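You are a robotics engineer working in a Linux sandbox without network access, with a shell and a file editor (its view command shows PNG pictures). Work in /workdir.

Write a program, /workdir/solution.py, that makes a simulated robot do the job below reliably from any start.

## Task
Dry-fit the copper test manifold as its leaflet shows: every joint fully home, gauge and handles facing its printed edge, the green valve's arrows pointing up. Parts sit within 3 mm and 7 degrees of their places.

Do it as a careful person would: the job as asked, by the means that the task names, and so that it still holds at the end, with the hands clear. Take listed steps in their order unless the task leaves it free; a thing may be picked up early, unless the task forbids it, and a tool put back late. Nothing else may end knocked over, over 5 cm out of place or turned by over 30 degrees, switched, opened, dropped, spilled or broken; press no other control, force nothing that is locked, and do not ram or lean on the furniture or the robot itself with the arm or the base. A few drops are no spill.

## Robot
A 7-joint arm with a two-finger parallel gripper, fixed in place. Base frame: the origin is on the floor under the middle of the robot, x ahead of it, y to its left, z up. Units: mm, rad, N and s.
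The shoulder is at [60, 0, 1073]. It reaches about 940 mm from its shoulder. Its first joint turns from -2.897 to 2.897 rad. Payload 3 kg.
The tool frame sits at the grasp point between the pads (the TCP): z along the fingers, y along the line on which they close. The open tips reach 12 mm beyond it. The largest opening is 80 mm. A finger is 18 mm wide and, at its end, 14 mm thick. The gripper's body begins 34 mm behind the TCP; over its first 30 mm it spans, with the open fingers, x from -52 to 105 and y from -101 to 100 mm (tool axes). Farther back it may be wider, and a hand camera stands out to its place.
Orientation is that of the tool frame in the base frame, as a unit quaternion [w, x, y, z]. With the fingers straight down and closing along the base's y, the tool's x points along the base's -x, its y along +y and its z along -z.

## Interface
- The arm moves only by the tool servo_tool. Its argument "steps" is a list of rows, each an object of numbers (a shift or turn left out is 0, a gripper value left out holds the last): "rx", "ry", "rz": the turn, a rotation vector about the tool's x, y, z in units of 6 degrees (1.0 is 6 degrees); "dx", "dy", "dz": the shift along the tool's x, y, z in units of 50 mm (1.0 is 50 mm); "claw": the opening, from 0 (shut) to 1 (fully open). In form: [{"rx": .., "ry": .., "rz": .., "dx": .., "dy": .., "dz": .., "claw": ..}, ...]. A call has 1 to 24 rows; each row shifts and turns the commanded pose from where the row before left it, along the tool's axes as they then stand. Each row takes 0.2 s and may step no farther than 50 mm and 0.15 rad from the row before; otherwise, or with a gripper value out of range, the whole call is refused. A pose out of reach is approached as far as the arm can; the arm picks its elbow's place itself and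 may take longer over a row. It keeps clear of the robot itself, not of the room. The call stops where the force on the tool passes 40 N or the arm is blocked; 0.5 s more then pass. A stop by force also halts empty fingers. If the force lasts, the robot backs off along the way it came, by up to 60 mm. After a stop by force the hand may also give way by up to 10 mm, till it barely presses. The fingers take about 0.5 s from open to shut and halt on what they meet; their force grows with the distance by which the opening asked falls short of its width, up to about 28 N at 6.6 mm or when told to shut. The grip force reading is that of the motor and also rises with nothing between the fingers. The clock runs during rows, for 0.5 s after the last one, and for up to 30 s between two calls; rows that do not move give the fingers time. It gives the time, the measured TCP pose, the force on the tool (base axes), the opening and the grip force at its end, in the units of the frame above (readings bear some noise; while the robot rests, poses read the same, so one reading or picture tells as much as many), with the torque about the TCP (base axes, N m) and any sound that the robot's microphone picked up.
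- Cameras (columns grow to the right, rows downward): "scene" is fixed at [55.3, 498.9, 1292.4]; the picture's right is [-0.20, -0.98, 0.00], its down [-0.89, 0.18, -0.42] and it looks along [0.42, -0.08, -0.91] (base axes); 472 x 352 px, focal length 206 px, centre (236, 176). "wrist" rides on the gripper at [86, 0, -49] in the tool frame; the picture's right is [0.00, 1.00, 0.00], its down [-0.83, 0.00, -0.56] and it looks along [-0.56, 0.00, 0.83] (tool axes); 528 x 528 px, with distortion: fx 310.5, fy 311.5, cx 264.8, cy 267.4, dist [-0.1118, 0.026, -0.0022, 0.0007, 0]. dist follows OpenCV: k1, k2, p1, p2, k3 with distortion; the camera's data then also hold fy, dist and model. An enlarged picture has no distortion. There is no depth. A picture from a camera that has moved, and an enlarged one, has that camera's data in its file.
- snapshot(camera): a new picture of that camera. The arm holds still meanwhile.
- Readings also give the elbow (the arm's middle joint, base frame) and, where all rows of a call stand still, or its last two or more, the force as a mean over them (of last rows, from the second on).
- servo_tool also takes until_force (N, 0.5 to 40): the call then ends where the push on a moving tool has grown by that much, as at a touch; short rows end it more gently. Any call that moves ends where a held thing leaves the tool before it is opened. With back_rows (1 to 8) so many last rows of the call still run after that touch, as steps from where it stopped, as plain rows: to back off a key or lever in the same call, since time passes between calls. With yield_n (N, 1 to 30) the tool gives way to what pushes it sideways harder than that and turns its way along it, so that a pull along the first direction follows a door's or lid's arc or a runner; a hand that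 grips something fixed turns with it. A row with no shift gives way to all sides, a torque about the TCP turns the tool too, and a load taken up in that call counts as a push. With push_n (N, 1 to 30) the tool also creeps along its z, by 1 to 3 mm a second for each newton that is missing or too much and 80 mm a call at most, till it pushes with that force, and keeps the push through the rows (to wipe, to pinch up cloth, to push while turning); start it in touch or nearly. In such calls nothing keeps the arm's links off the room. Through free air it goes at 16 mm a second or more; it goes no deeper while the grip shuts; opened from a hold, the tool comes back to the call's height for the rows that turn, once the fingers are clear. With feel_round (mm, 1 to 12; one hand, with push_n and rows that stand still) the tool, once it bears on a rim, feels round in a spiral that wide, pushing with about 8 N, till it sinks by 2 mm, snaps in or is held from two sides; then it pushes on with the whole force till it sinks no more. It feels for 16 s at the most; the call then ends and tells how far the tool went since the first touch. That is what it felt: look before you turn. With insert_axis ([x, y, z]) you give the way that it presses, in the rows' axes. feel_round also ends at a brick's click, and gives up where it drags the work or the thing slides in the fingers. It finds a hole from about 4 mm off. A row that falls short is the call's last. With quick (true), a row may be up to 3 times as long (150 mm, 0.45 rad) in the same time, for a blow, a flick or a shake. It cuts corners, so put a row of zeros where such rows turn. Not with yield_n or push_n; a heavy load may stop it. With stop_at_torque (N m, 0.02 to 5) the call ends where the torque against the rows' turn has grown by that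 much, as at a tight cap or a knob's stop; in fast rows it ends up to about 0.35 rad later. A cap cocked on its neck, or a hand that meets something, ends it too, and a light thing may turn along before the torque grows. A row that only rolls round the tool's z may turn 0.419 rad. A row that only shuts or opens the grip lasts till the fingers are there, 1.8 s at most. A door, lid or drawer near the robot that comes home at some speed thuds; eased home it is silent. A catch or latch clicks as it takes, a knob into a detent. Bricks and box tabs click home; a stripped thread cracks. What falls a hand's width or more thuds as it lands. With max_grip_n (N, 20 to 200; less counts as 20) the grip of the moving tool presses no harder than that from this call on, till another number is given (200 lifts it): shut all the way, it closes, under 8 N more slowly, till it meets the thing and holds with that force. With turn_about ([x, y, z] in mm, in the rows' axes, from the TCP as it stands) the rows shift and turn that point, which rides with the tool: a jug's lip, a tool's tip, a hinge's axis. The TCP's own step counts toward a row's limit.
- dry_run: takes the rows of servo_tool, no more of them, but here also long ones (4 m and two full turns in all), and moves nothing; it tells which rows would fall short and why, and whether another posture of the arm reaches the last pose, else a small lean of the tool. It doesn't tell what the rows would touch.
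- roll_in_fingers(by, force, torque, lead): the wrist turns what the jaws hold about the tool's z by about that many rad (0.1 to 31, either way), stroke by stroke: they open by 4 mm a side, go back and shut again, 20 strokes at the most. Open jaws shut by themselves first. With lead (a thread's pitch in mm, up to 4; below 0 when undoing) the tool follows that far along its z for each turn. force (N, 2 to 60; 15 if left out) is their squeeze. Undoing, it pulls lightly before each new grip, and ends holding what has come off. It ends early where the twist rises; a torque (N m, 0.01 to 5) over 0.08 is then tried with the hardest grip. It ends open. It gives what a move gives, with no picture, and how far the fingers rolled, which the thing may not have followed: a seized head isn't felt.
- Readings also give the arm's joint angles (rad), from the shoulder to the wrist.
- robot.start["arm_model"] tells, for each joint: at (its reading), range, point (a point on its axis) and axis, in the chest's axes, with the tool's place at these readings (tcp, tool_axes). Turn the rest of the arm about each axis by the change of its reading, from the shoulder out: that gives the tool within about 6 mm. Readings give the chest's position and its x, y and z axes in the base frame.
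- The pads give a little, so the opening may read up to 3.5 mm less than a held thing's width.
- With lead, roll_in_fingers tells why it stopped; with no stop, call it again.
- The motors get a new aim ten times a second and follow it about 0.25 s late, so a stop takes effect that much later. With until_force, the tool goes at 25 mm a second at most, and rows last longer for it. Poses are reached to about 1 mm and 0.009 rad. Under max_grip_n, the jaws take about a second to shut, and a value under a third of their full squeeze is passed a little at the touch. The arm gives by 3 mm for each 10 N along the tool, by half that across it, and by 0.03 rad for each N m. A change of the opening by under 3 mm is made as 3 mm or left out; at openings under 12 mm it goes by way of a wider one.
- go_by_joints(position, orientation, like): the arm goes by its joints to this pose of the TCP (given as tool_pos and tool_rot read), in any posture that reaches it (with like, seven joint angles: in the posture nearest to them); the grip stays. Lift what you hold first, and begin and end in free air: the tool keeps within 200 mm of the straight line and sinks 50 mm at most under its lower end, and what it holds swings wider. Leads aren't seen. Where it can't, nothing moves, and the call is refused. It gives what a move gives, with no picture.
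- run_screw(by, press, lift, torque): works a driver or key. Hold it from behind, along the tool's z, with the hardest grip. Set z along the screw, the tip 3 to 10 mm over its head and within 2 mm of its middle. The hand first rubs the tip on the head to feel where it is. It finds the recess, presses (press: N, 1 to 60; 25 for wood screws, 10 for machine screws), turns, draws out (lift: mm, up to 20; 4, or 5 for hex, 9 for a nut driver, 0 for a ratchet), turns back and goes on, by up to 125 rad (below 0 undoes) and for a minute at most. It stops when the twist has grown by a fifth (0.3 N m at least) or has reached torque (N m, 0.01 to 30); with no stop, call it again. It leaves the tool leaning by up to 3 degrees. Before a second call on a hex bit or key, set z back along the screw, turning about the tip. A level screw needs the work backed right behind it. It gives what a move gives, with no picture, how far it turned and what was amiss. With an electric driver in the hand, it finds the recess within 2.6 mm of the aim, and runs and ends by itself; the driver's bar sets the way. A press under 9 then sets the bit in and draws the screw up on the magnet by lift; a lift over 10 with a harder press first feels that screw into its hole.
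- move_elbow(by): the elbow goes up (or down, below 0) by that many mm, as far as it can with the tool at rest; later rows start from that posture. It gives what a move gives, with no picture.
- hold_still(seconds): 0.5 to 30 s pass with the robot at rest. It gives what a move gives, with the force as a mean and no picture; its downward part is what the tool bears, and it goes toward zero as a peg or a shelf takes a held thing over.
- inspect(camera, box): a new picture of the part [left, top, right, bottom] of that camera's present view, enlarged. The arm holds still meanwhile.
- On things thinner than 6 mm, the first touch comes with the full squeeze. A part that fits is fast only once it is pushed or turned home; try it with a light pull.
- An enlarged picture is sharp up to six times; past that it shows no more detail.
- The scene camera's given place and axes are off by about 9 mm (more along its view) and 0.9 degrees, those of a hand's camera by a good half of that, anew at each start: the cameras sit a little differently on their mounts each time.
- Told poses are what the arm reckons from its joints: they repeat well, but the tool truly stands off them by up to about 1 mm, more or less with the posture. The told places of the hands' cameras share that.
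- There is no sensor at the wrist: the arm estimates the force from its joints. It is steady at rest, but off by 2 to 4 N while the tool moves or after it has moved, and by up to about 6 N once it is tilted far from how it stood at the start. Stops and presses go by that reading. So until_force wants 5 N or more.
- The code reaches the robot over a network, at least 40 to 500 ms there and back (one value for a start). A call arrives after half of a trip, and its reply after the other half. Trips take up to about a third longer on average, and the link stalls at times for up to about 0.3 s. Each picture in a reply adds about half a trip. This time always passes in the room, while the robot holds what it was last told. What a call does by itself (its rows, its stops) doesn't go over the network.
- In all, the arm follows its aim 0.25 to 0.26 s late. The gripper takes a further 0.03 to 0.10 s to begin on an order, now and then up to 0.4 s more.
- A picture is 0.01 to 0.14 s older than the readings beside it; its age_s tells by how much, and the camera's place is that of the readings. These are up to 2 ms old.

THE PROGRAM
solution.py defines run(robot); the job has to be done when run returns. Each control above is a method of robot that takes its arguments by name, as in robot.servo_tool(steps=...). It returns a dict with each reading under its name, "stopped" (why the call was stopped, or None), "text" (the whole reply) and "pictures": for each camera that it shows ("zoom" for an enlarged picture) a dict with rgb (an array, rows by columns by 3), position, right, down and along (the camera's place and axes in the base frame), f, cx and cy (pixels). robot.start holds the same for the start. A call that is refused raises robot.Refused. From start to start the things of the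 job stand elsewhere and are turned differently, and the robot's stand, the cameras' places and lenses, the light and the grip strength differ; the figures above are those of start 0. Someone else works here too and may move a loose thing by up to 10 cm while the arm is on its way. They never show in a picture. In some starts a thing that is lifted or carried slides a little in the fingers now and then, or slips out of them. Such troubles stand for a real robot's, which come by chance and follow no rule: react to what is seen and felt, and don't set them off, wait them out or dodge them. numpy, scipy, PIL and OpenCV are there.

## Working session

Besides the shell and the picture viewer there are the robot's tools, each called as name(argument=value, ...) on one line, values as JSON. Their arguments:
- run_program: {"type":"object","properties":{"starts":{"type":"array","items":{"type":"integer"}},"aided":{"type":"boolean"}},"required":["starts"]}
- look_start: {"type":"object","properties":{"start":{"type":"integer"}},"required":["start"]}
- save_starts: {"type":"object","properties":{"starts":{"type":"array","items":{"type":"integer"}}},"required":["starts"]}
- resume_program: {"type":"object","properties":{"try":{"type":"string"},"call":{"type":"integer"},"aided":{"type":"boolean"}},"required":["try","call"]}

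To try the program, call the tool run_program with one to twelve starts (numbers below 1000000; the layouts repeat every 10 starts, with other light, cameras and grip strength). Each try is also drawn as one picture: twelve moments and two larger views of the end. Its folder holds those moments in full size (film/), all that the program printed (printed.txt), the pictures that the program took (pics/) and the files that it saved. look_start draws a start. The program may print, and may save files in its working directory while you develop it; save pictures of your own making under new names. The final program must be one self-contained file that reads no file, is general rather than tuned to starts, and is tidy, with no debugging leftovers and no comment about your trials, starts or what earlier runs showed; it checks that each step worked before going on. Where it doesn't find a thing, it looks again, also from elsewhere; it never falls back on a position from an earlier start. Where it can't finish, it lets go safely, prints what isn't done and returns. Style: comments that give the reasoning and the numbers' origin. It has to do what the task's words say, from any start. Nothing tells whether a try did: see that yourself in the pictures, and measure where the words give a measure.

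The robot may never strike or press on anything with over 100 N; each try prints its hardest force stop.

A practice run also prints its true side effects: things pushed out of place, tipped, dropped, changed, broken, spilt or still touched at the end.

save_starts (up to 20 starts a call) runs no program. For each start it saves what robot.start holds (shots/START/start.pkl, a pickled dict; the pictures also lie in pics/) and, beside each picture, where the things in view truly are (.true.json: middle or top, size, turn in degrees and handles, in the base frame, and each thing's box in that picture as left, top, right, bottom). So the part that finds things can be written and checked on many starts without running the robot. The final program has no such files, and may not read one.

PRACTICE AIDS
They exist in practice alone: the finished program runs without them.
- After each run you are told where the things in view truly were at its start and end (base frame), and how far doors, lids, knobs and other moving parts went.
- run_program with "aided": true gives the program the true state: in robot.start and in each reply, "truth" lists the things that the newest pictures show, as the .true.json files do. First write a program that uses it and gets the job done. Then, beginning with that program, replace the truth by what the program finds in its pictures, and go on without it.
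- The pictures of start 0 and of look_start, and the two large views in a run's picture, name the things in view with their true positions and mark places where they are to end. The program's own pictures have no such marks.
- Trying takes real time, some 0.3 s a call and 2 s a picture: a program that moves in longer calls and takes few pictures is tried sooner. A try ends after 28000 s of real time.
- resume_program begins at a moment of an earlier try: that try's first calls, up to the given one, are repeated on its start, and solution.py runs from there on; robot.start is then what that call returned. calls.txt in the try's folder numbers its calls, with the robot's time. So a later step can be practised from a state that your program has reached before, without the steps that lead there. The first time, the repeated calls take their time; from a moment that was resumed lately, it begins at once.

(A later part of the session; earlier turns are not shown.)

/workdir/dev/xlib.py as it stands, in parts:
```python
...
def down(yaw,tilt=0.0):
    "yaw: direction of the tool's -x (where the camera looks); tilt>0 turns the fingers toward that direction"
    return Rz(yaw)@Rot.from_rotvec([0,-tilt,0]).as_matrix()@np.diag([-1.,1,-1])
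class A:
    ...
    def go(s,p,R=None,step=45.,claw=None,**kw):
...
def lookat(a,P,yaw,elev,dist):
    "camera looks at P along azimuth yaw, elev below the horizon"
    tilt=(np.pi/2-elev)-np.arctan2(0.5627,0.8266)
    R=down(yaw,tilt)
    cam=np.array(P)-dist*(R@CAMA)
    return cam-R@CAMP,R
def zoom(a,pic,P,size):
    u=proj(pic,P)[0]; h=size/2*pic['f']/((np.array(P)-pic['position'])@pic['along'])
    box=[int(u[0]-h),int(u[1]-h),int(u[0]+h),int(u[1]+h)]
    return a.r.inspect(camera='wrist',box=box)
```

View /workdir/view/a.png

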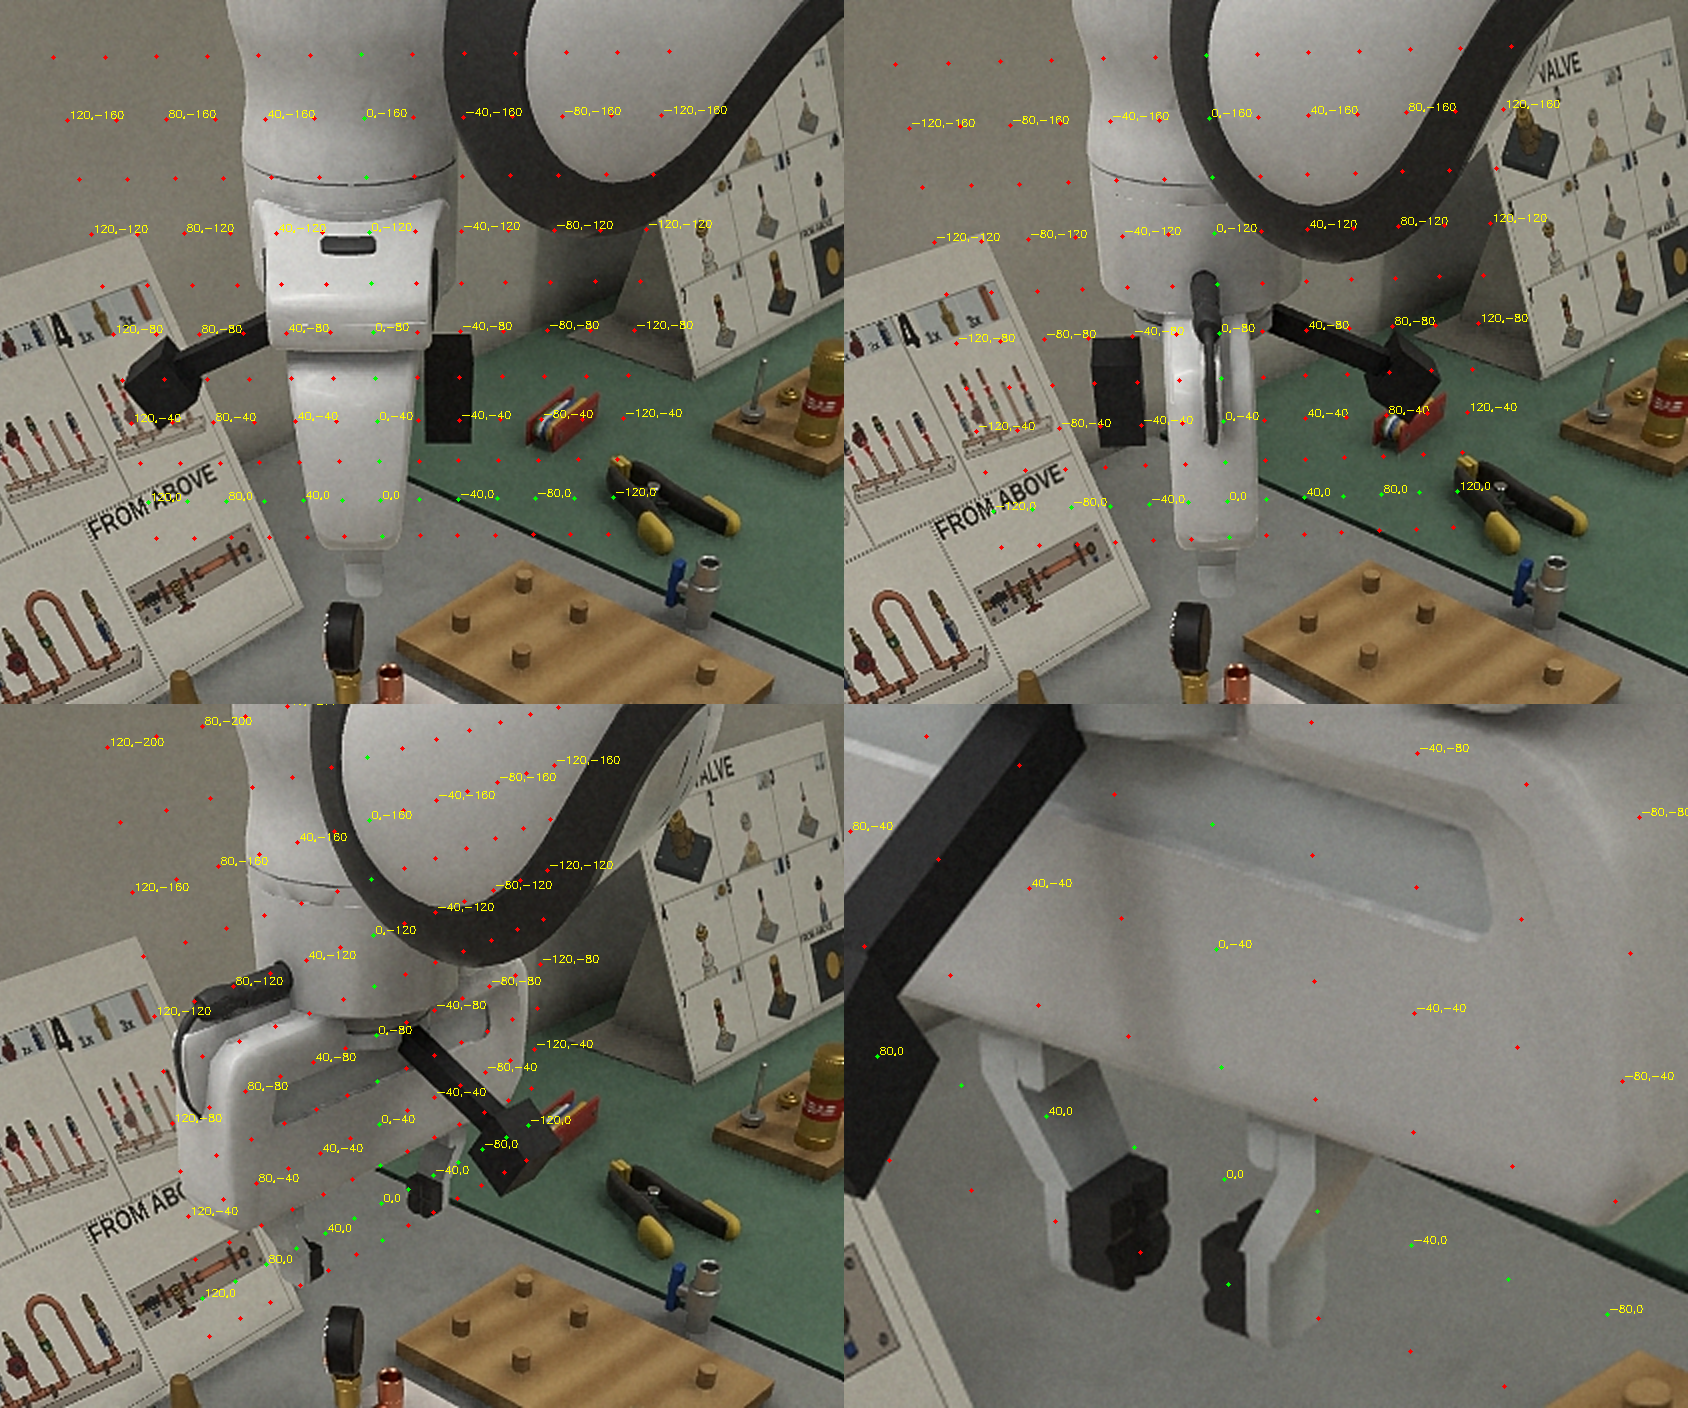

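```bash
cd /workdir; cat > dev/x1.py <<'E'
def short(r): return {k:v for k,v in r.items() if k not in('pictures','truth','text')}
def run(robot):
    t0=time.time()
    a=A(robot)
    out=[]
    def keep(tag,r):
        out.append((tag,a.p,a.R,a.last['grip_width'],a.last['joint angles'],list(r['pictures'].values())[0])); return out[-1][-1]
    a.go([470,100,1000],down(0,0))
    for row in [{}, {}, {}, {'dx':0.01},{'dx':0.01},{'dx':0.01},{'dx':0.004},{'dx':0.004},{'dx':-0.01},{'dx':-0.01},{'dx':-0.01},{'rx':0.05},{'rx':0.05}]:
        a.last=robot.servo_tool(steps=[dict(row,claw=1.0)]); print(row,a.p,a.last['tool_rot'],a.last['force'],a.last['t'])
    r=robot.dry_run(steps=[{'dx':-2.0},{'dx':-2.0},{'dx':-4.0},{'dz':3.0}]); print(r)
    r=robot.dry_run(steps=[{'dx':-1.0}]); print(r)
    r=robot.dry_run(steps=[{'rz':40.0}]); print(r)
    a.go([470,100,900],down(0,-0.5))
    pic=keep('wide',robot.snapshot(camera='wrist'))
    for y in (-44,44): keep('pad',zoom(a,pic,a.p+a.R@[0,y,0],50))
    for c in (0.2,0.0):
        a.last=robot.servo_tool(steps=[{'claw':c}]); print(short(a.last))
        keep('pad',zoom(a,pic,a.p,50))
    a.last=robot.servo_tool(steps=[{'claw':1.0}])
    M=np.array([565,60,780.])
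    for yaw,el,d,dy in [(0,0.97,260,0),(0,0.6,300,0),(0,1.3,280,0),(-0.9,0.97,260,0),(-1.57,0.97,260,0),(0.9,0.97,260,0),(1.57,0.97,260,0),(2.4,1.3,280,0),(3.14,1.45,280,0)]:
        p,R=lookat(a,M,yaw,el,d)
        a.go(p,R)
        pic=keep('wide',robot.snapshot(camera='wrist'))
        keep('man',zoom(a,pic,M,240))
    pickle.dump(out,open('cal.pkl','wb'))
    print('real',time.time()-t0)
E
cat dev/xlib.py dev/x1.py > solution.py
```

```text
(no output)
```

run_program(starts=[2,12,22,32])

```text
start 2: the program ran to its end; ended at 64 s after 53 calls; force stops 0; side effects: none; picture: runs/006_start2/film.png
truly, at the start (base frame, mm): short copper riser middle [392.0, 9.0, 755.0], turned -14.0 degrees; blue ball cock middle [632.0, -172.0, 760.0], turned 94.0 degrees; short copper riser middle [686.0, 300.0, 755.0], turned -128.0 degrees; manifold gauge middle [420.0, -317.0, 788.0], turned -22.0 degrees; medium copper riser middle [606.0, 325.0, 785.0], turned -90.0 degrees; wheel valve middle [383.0, -408.0, 757.0], turned -88.0 degrees; hose tail middle [588.0, 20.0, 774.0], turned -98.0 degrees; medium copper riser middle [606.0, 380.0, 785.0], turned -90.0 degrees; check valve middle [381.0, -203.0, 759.0], turned -118.0 degrees; short copper riser middle [573.0, 473.0, 755.0], turned -72.0 degrees; return bend middle [455.0, 132.0, 763.0], turned -106.0 degrees; long copper riser middle [607.0, 435.0, 821.0], turned -90.0 degrees; short copper riser middle [640.0, 263.0, 755.0], turned -31.0 degrees; blue ball cock middle [692.0, -332.0, 760.0], turned 57.0 degrees; short copper riser middle [520.0, 403.0, 773.0], turned 77.0 degrees; air silencer middle [539.0, -257.0, 773.0], turned 93.0 degrees
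truly, at the end (base frame, mm): short copper riser middle [392.0, 9.0, 755.0], turned -14.0 degrees; blue ball cock middle [632.0, -172.0, 760.0], turned 94.0 degrees; short copper riser middle [686.0, 300.0, 755.0], turned -128.0 degrees; manifold gauge middle [420.0, -317.0, 788.0], turned -22.0 degrees; medium copper riser middle [606.0, 325.0, 785.0], turned -90.0 degrees; wheel valve middle [383.0, -408.0, 757.0], turned -88.0 degrees; hose tail middle [588.0, 20.0, 774.0], turned -98.0 degrees; medium copper riser middle [606.0, 380.0, 785.0], turned -90.0 degrees; check valve middle [381.0, -203.0, 759.0], turned -118.0 degrees; short copper riser middle [573.0, 473.0, 755.0], turned -72.0 degrees; return bend middle [455.0, 132.0, 763.0], turned -106.0 degrees; long copper riser middle [607.0, 435.0, 821.0], turned -90.0 degrees; short copper riser middle [640.0, 263.0, 755.0], turned -31.0 degrees; short copper riser middle [520.0, 403.0, 773.0], turned 77.0 degrees; manifold leaflet middle [847.0, 51.0, 863.0], turned -91.0 degrees; pipe board middle [511.0, 381.0, 747.0], turned -90.0 degrees
one, 'text': 'every row is in reach', 'every row is in reach': '', 'pictures': {}}
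{'stopped': None, 'text': 'would fall short: row 1 (row 1: joint 2, 7 at its end (1 is at the shoulder); short by 2.0 mm and 1.396 rad; another posture of the arm reaches the last pose)', 'would fall short': 'row 1 (row 1: joint 2, 7 at its end (1 is at the shoulder); short by 2.0 mm and 1.396 rad; another posture of the arm reaches the last pose)', 'pictures': {}}
go [470. 100. 900.] err [-0.6  0.   0.6] [0.    0.003 0.   ] F [0.5, 0.0, -1.0] t 20.6
{'stopped': None, 't': 24.4, 'tool_pos': [469.4, 99.9, 900.1], 'tool_rot': [-0.248, 0.001, 0.969, -0.001], 'force': [-0.1, -0.7, -1.6], 'mean force': [-0.17, -0.68, -1.67], 'wrist_torque': [-0.01, 0.1, 0.01], 'grip_width': 16.0, 'grip_force': 0.0, 'joint angles': [0.424, 0.176, -0.225, 2.288, 0.141, 1.18, 0.106], 'elbow': [189.9, 39.1, 1370.0], "joints allow a turn about the tool's z of": [1.92, -3.665], 'chest position': [0.0, 0.0, 1073.0], 'chest axes': [[1.0, 0.0, 0.0], [0.0, 1.0, 0.0], [0.0, 0.0, 1.0]]}
{'stopped': None, 't': 26.5, 'tool_pos': [469.4, 99.9, 900.1], 'tool_rot': [-0.248, 0.001, 0.969, -0.001], 'force': [-0.1, -0.7, -1.7], 'mean force': [-0.2, -0.66, -1.68], 'wrist_torque': [-0.01, 0.1, 0.0], 'grip_width': 0.0, 'grip_force': 33.1, 'joint angles': [0.424, 0.176, -0.225, 2.288, 0.141, 1.18, 0.106], 'elbow': [189.9, 39.1, 1370.0], "joints allow a turn about the tool's z of": [1.92, -3.665], 'chest position': [0.0, 0.0, 1073.0], 'chest axes': [[1.0, 0.0, 0.0], [0.0, 1.0, 0.0], [0.0, 0.0, 1.0]]}
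go [504.2  60.  945.7] err [ 0.32 -0.5   0.67] [-0.006  -0.0009 -0.002 ] F [-1.9, 0.7, 0.0] t 30.7
go [415.4  60.  935.1] err [-0.76  1.1  -0.7 ] [ 0.0086 -0.0013  0.0024] F [0.0, -0.4, -0.1] t 33.8
go [555.8  60.  975.8] err [ 1.18 -0.4   0.24] [-0.0069  0.0047 -0.0072] F [-0.8, 0.4, -1.2] t 37.6
go [527.2 107.6 945.7] err [-0.59  0.06 -0.53] [ 0.0028 -0.0049  0.0022] F [-0.7, -0.8, -0.1] t 41.5
go [565.  120.8 945.7] err [ 0.25 -0.02  0.67] [-0.0014  0.0017 -0.0006] F [-1.6, 0.6, -1.7] t 45.0
go [527.2  12.4 945.7] err [ 0.31  0.24 -0.03] [-0.0027 -0.0004 -0.004 ] F [-1.7, 0.0, -1.5] t 51.1
go [ 5.650e+02 -8.000e-01  9.457e+02] err [-0.35 -0.08 -0.43] [-0.0014  0.0017 -0.0036] F [-1.1, 0.7, -1.2] t 54.6
go [571.8  53.8 975.8] err [-0.17 -0.2  -0.06] [-0.0033  0.0058  0.0072] F [0.2, 0.5, -1.0] t 58.5
go [544.8  60.  974.9] err [ 0.07 -0.03  1.26] [ 0.0007  0.0039 -0.0014] F [-0.5, 0.5, -0.4] t 62.2
real 36.564579486846924

start 12: the program ran to its end; ended at 51 s after 53 calls; force stops 0; side effects: none; picture: runs/006_start12/film.png
truly, at the start (base frame, mm): short copper riser middle [392.0, 9.0, 755.0], turned -14.0 degrees; blue ball cock middle [632.0, -172.0, 760.0], turned 94.0 degrees; short copper riser middle [686.0, 300.0, 755.0], turned -128.0 degrees; manifold gauge middle [420.0, -317.0, 788.0], turned -22.0 degrees; medium copper riser middle [606.0, 325.0, 785.0], turned -90.0 degrees; wheel valve middle [383.0, -408.0, 757.0], turned -88.0 degrees; hose tail middle [588.0, 20.0, 774.0], turned -98.0 degrees; medium copper riser middle [606.0, 380.0, 785.0], turned -90.0 degrees; check valve middle [381.0, -203.0, 759.0], turned -118.0 degrees; short copper riser middle [573.0, 473.0, 755.0], turned -72.0 degrees; return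 bend middle [455.0, 132.0, 763.0], turned -106.0 degrees; long copper riser middle [607.0, 435.0, 821.0], turned -90.0 degrees; short copper riser middle [640.0, 263.0, 755.0], turned -30.0 degrees; blue ball cock middle [693.0, -332.0, 760.0], turned 57.0 degrees; short copper riser middle [520.0, 404.0, 773.0], turned 77.0 degrees; air silencer middle [539.0, -257.0, 773.0], turned 93.0 degrees
truly, at the end (base frame, mm): short copper riser middle [392.0, 9.0, 755.0], turned -14.0 degrees; blue ball cock middle [632.0, -172.0, 760.0], turned 94.0 degrees; short copper riser middle [686.0, 300.0, 755.0], turned -128.0 degrees; manifold gauge middle [420.0, -317.0, 788.0], turned -22.0 degrees; medium copper riser middle [606.0, 325.0, 785.0], turned -90.0 degrees; wheel valve middle [383.0, -408.0, 757.0], turned -88.0 degrees; hose tail middle [588.0, 20.0, 774.0], turned -98.0 degrees; medium copper riser middle [606.0, 380.0, 785.0], turned -90.0 degrees; check valve middle [381.0, -203.0, 759.0], turned -118.0 degrees; return bend middle [455.0, 132.0, 763.0], turned -106.0 degrees; long copper riser middle [607.0, 435.0, 821.0], turned -90.0 degrees; short copper riser middle [640.0, 263.0, 755.0], turned -30.0 degrees; blue ball cock middle [693.0, -332.0, 760.0], turned 57.0 degrees; short copper riser middle [520.0, 404.0, 773.0], turned 77.0 degrees; air silencer middle [539.0, -257.0, 773.0], turned 93.0 degrees; manifold leaflet middle [847.0, 51.0, 863.0], turned -91.0 degrees
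}
{'stopped': None, 'text': 'every row is in reach', 'every row is in reach': '', 'pictures': {}}
{'stopped': None, 'text': 'would fall short: row 1 (row 1: joint 2, 7 at its end (1 is at the shoulder); short by 2.0 mm and 1.396 rad; another posture of the arm reaches the last pose)', 'would fall short': 'row 1 (row 1: joint 2, 7 at its end (1 is at the shoulder); short by 2.0 mm and 1.396 rad; another posture of the arm reaches the last pose)', 'pictures': {}}
go [470. 100. 900.] err [ 0.5 -0.1 -0.4] [ 0.0039 -0.0008  0.001 ] F [0.0, 1.2, 0.9] t 16.9
{'stopped': None, 't': 19.5, 'tool_pos': [470.5, 99.8, 899.7], 'tool_rot': [-0.245, 0.0, 0.969, -0.002], 'force': [0.0, 1.0, 0.7], 'mean force': [0.05, 1.04, 0.75], 'wrist_torque': [-0.06, -0.03, 0.18], 'grip_width': 15.8, 'grip_force': 0.1, 'joint angles': [0.234, 0.173, -0.033, 2.288, 0.105, 1.171, 0.136], 'elbow': [192.8, 29.1, 1369.9], "joints allow a turn about the tool's z of": [1.92, -3.84], 'chest position': [-0.0, 0.0, 1073.1], 'chest axes': [[1.0, 0.0, 0.0], [0.0, 1.0, 0.0], [0.0, 0.0, 1.0]]}
{'stopped': None, 't': 21.2, 'tool_pos': [470.5, 99.8, 899.7], 'tool_rot': [-0.245, 0.0, 0.969, -0.002], 'force': [0.1, 1.2, 0.8], 'mean force': [0.07, 1.06, 0.73], 'wrist_torque': [-0.07, -0.02, 0.18], 'grip_width': 0.0, 'grip_force': 20.5, 'joint angles': [0.234, 0.173, -0.033, 2.288, 0.105, 1.171, 0.136], 'elbow': [192.8, 29.1, 1369.9], "joints allow a turn about the tool's z of": [1.92, -3.84], 'chest position': [-0.0, 0.0, 1073.1], 'chest axes': [[1.0, 0.0, 0.0], [0.0, 1.0, 0.0], [0.0, 0.0, 1.0]]}
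go [504.2  60.  945.7] err [-0.48  0.1  -0.13] [-0.004  -0.0029 -0.002 ] F [-0.9, -0.6, -0.7] t 24.5
go [415.4  60.  935.1] err [0.34 0.   0.3 ] [0.0027 0.007  0.0036] F [-0.1, -1.8, 1.6] t 27.4
go [555.8  60.  975.8] err [-0.42  0.1   0.84] [ 0.001   0.0005 -0.0059] F [-1.2, 1.6, 0.2] t 29.9
go [527.2 107.6 945.7] err [0.41 0.66 0.07] [-0.0043 -0.0059  0.0067] F [-1.0, -1.6, 1.5] t 33.0
go [565.  120.8 945.7] err [ 0.25 -0.12 -0.13] [ 0.0071 -0.0011  0.0008] F [-1.8, -1.4, 1.0] t 35.6
go [527.2  12.4 945.7] err [ 0.11 -0.66 -0.33] [ 0.0043 -0.0059 -0.0067] F [0.2, 2.0, 1.4] t 40.8
go [ 5.650e+02 -8.000e-01  9.457e+02] err [-0.25  0.42 -0.13] [-0.0028  0.0003  0.002 ] F [-1.3, 0.8, 0.8] t 43.6
go [571.8  53.8 975.8] err [-0.47  0.2  -0.16] [-0.0006 -0.0014  0.0005] F [-0.2, -1.7, -1.3] t 46.7
go [544.8  60.  974.9] err [ 0.97  0.07 -0.04] [-0.0017  0.0077 -0.0082] F [0.1, -0.6, 0.4] t 49.6
real 33.57359457015991

start 22: the program ran to its end; ended at 39 s after 53 calls; force stops 0; side effects: none; picture: runs/006_start22/film.png
truly, at the start (base frame, mm): short copper riser middle [392.0, 9.0, 755.0], turned -14.0 degrees; blue ball cock middle [632.0, -172.0, 760.0], turned 94.0 degrees; manifold gauge middle [420.0, -317.0, 788.0], turned -22.0 degrees; medium copper riser middle [606.0, 325.0, 785.0], turned -90.0 degrees; wheel valve middle [383.0, -408.0, 757.0], turned -88.0 degrees; hose tail middle [588.0, 20.0, 774.0], turned -98.0 degrees; medium copper riser middle [606.0, 380.0, 785.0], turned -90.0 degrees; check valve middle [381.0, -203.0, 759.0], turned -118.0 degrees; short copper riser middle [573.0, 473.0, 755.0], turned -72.0 degrees; return bend middle [455.0, 132.0, 763.0], turned -106.0 degrees; long copper riser middle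 [607.0, 435.0, 821.0], turned -90.0 degrees; short copper riser middle [640.0, 263.0, 755.0], turned -30.0 degrees; blue ball cock middle [693.0, -332.0, 760.0], turned 57.0 degrees; short copper riser middle [520.0, 404.0, 773.0], turned 77.0 degrees; air silencer middle [539.0, -257.0, 773.0], turned 93.0 degrees; fittings board middle [490.0, -306.0, 747.0], turned -93.0 degrees
truly, at the end (base frame, mm): short copper riser middle [392.0, 9.0, 755.0], turned -14.0 degrees; blue ball cock middle [632.0, -172.0, 760.0], turned 94.0 degrees; short copper riser middle [686.0, 300.0, 755.0], turned -128.0 degrees; medium copper riser middle [606.0, 325.0, 785.0], turned -90.0 degrees; wheel valve middle [383.0, -408.0, 757.0], turned -88.0 degrees; hose tail middle [588.0, 20.0, 774.0], turned -98.0 degrees; medium copper riser middle [606.0, 380.0, 785.0], turned -90.0 degrees; check valve middle [381.0, -203.0, 759.0], turned -118.0 degrees; short copper riser middle [573.0, 473.0, 755.0], turned -72.0 degrees; return bend middle [455.0, 132.0, 763.0], turned -106.0 degrees; long copper riser middle [607.0, 435.0, 821.0], turned -90.0 degrees; short copper riser middle [640.0, 263.0, 755.0], turned -30.0 degrees; short copper riser middle [520.0, 404.0, 773.0], turned 77.0 degrees; air silencer middle [539.0, -257.0, 773.0], turned 93.0 degrees; manifold leaflet middle [847.0, 51.0, 863.0], turned -91.0 degrees; pipe board middle [511.0, 381.0, 747.0], turned -90.0 degrees
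opped': None, 'text': 'every row is in reach', 'every row is in reach': '', 'pictures': {}}
{'stopped': None, 'text': 'would fall short: row 1 (row 1: joint 2, 7 at its end (1 is at the shoulder); short by 2.0 mm and 1.396 rad; another posture of the arm reaches the last pose)', 'would fall short': 'row 1 (row 1: joint 2, 7 at its end (1 is at the shoulder); short by 2.0 mm and 1.396 rad; another posture of the arm reaches the last pose)', 'pictures': {}}
go [470. 100. 900.] err [0.1 0.5 0.5] [ 0.0005 -0.0028 -0.0019] F [-1.3, 0.9, 0.3] t 15.5
{'stopped': None, 't': 17.1, 'tool_pos': [470.0, 100.7, 899.7], 'tool_rot': [-0.248, -0.001, 0.969, 0.0], 'force': [-0.7, 1.0, 0.4], 'mean force': [-0.61, 0.94, 0.47], 'wrist_torque': [0.09, -0.05, 0.05], 'grip_width': 16.0, 'grip_force': 0.0, 'joint angles': [-0.36, 0.206, 0.565, 2.288, -0.003, 1.168, 0.225], 'elbow': [200.0, -5.1, 1368.1], "joints allow a turn about the tool's z of": [1.92, -4.538], 'chest position': [-0.0, -0.0, 1073.1], 'chest axes': [[1.0, 0.0, 0.0], [0.0, 1.0, 0.0], [0.0, 0.0, 1.0]]}
{'stopped': None, 't': 18.1, 'tool_pos': [470.0, 100.7, 899.7], 'tool_rot': [-0.248, -0.001, 0.969, 0.0], 'force': [-0.6, 0.9, 0.5], 'mean force': [-0.61, 0.95, 0.48], 'wrist_torque': [0.09, -0.03, 0.04], 'grip_width': 0.0, 'grip_force': 29.8, 'joint angles': [-0.36, 0.206, 0.565, 2.288, -0.003, 1.168, 0.225], 'elbow': [200.0, -5.1, 1368.1], "joints allow a turn about the tool's z of": [1.92, -4.538], 'chest position': [-0.0, -0.0, 1073.1], 'chest axes': [[1.0, 0.0, 0.0], [0.0, 1.0, 0.0], [0.0, 0.0, 1.0]]}
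go [504.2  60.  945.7] err [ 0.02 -0.3   0.17] [-0.002  -0.0009  0.006 ] F [-1.7, 1.1, -1.6] t 20.8
go [415.4  60.  935.1] err [-0.56 -0.6  -0.  ] [-0.0007  0.0011 -0.0039] F [-1.0, -0.9, -0.5] t 22.4
go [555.8  60.  975.8] err [ 0.78 -0.1  -0.36] [ 0.0023 -0.0035 -0.0016] F [-0.8, 1.1, -2.4] t 24.4
go [527.2 107.6 945.7] err [-0.99  0.76  0.27] [-0.0009  0.0058  0.0067] F [-0.8, -0.3, 1.3] t 26.6
go [565.  120.8 945.7] err [ 0.95  0.58 -0.03] [ 0.0014 -0.004   0.0036] F [0.4, -0.4, -1.1] t 28.4
go [527.2  12.4 945.7] err [ 0.21 -0.76  0.07] [-0.0001 -0.0014 -0.0085] F [-0.3, -0.6, -0.5] t 32.9
go [ 5.650e+02 -8.000e-01  9.457e+02] err [-0.55 -0.58  0.07] [-0.0057  0.0003  0.002 ] F [-0.4, 0.9, 0.5] t 34.7
go [571.8  53.8 975.8] err [0.23 0.5  0.24] [0.0021 0.0063 0.0017] F [1.6, 1.1, 1.0] t 36.9
go [544.8  60.  974.9] err [ 0.17 -0.43 -0.04] [0.0022 0.0058 0.001 ] F [0.3, 0.6, 1.6] t 38.9
real 29.48420524597168

start 32: the program ran to its end; ended at 42 s after 53 calls; force stops 0; side effects: none; picture: runs/006_start32/film.png
truly, at the start (base frame, mm): short copper riser middle [392.0, 9.0, 755.0], turned -14.0 degrees; blue ball cock middle [632.0, -172.0, 760.0], turned 94.0 degrees; short copper riser middle [686.0, 300.0, 755.0], turned -128.0 degrees; manifold gauge middle [420.0, -317.0, 788.0], turned -22.0 degrees; medium copper riser middle [606.0, 325.0, 785.0], turned -90.0 degrees; wheel valve middle [383.0, -408.0, 757.0], turned -88.0 degrees; hose tail middle [588.0, 20.0, 774.0], turned -98.0 degrees; medium copper riser middle [606.0, 380.0, 785.0], turned -90.0 degrees; check valve middle [381.0, -203.0, 759.0], turned -118.0 degrees; short copper riser middle [573.0, 473.0, 755.0], turned -72.0 degrees; return bend middle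 [455.0, 132.0, 763.0], turned -106.0 degrees; long copper riser middle [607.0, 435.0, 821.0], turned -90.0 degrees; short copper riser middle [640.0, 263.0, 755.0], turned -30.0 degrees; blue ball cock middle [693.0, -332.0, 760.0], turned 57.0 degrees; short copper riser middle [520.0, 404.0, 773.0], turned 77.0 degrees; air silencer middle [539.0, -257.0, 773.0], turned 93.0 degrees
truly, at the end (base frame, mm): short copper riser middle [392.0, 9.0, 755.0], turned -14.0 degrees; blue ball cock middle [632.0, -172.0, 760.0], turned 94.0 degrees; short copper riser middle [686.0, 300.0, 755.0], turned -128.0 degrees; manifold gauge middle [420.0, -317.0, 788.0], turned -22.0 degrees; medium copper riser middle [606.0, 325.0, 785.0], turned -90.0 degrees; hose tail middle [588.0, 20.0, 774.0], turned -98.0 degrees; medium copper riser middle [606.0, 380.0, 785.0], turned -90.0 degrees; check valve middle [381.0, -203.0, 759.0], turned -118.0 degrees; short copper riser middle [573.0, 473.0, 755.0], turned -72.0 degrees; return bend middle [455.0, 132.0, 763.0], turned -106.0 degrees; long copper riser middle [607.0, 435.0, 821.0], turned -90.0 degrees; short copper riser middle [640.0, 263.0, 755.0], turned -30.0 degrees; blue ball cock middle [693.0, -332.0, 760.0], turned 57.0 degrees; short copper riser middle [520.0, 404.0, 773.0], turned 77.0 degrees; manifold leaflet middle [847.0, 51.0, 863.0], turned -91.0 degrees; pipe board middle [511.0, 381.0, 747.0], turned -90.0 degrees
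: {}}
{'stopped': None, 'text': 'every row is in reach', 'every row is in reach': '', 'pictures': {}}
{'stopped': None, 'text': 'would fall short: row 1 (row 1: joint 2, 7 at its end (1 is at the shoulder); short by 2.0 mm and 1.396 rad; another posture of the arm reaches the last pose)', 'would fall short': 'row 1 (row 1: joint 2, 7 at its end (1 is at the shoulder); short by 2.0 mm and 1.396 rad; another posture of the arm reaches the last pose)', 'pictures': {}}
go [470. 100. 900.] err [-0.5 -0.5  0.1] [0.0019 0.0055 0.0005] F [0.5, -1.3, 1.6] t 14.5
{'stopped': None, 't': 16.3, 'tool_pos': [469.6, 99.5, 900.4], 'tool_rot': [-0.249, 0.0, 0.969, -0.002], 'force': [0.3, -1.2, 1.6], 'mean force': [0.29, -1.19, 1.65], 'wrist_torque': [0.16, -0.13, -0.12], 'grip_width': 15.7, 'grip_force': 0.2, 'joint angles': [-0.07, 0.18, 0.272, 2.288, 0.054, 1.175, 0.176], 'elbow': [195.9, 13.0, 1369.9], "joints allow a turn about the tool's z of": [1.92, -3.84], 'chest position': [0.0, -0.1, 1073.1], 'chest axes': [[1.0, 0.0, 0.0], [0.0, 1.0, 0.0], [0.0, 0.0, 1.0]]}
{'stopped': None, 't': 17.5, 'tool_pos': [469.6, 99.5, 900.4], 'tool_rot': [-0.249, 0.0, 0.969, -0.002], 'force': [0.3, -1.2, 1.6], 'mean force': [0.3, -1.2, 1.64], 'wrist_torque': [0.17, -0.13, -0.11], 'grip_width': 0.0, 'grip_force': 15.7, 'joint angles': [-0.07, 0.18, 0.272, 2.288, 0.054, 1.175, 0.176], 'elbow': [195.9, 13.0, 1369.9], "joints allow a turn about the tool's z of": [1.92, -3.84], 'chest position': [0.0, -0.1, 1073.1], 'chest axes': [[1.0, 0.0, 0.0], [0.0, 1.0, 0.0], [0.0, 0.0, 1.0]]}
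go [504.2  60.  945.7] err [0.22 0.3  0.27] [-0.004   0.0031 -0.002 ] F [-2.6, 0.4, 0.3] t 20.4
go [415.4  60.  935.1] err [-0.06  0.   -0.1 ] [ 0.0023 -0.0111  0.0016] F [-1.3, -0.9, 0.9] t 23.9
go [555.8  60.  975.8] err [ 0.68 -0.1  -0.96] [0.0059 0.0106 0.001 ] F [0.0, -1.3, -1.1] t 26.1
go [527.2 107.6 945.7] err [0.21 0.26 0.07] [-0.0072  0.0066  0.0041] F [-0.3, -0.7, 0.3] t 28.5
go [565.  120.8 945.7] err [-0.35 -0.52 -0.13] [ 0.0014 -0.004  -0.002 ] F [-1.1, -1.0, 1.3] t 30.5
go [527.2  12.4 945.7] err [ 0.41  0.34 -0.63] [-0.0001 -0.0058 -0.0067] F [-2.2, 0.2, 1.5] t 35.0
go [ 5.650e+02 -8.000e-01  9.457e+02] err [-0.25  1.22 -0.43] [-0.0028  0.0059 -0.0008] F [-1.7, 1.8, 2.1] t 37.0
go [571.8  53.8 975.8] err [ 0.23 -1.1   1.14] [ 0.0012 -0.0002  0.0053] F [-2.0, -0.4, 2.9] t 39.6
go [544.8  60.  974.9] err [-0.13  0.47 -0.24] [-0.0037 -0.0005 -0.0087] F [-0.6, 0.1, 1.4] t 41.9
real 30.564333200454712
```

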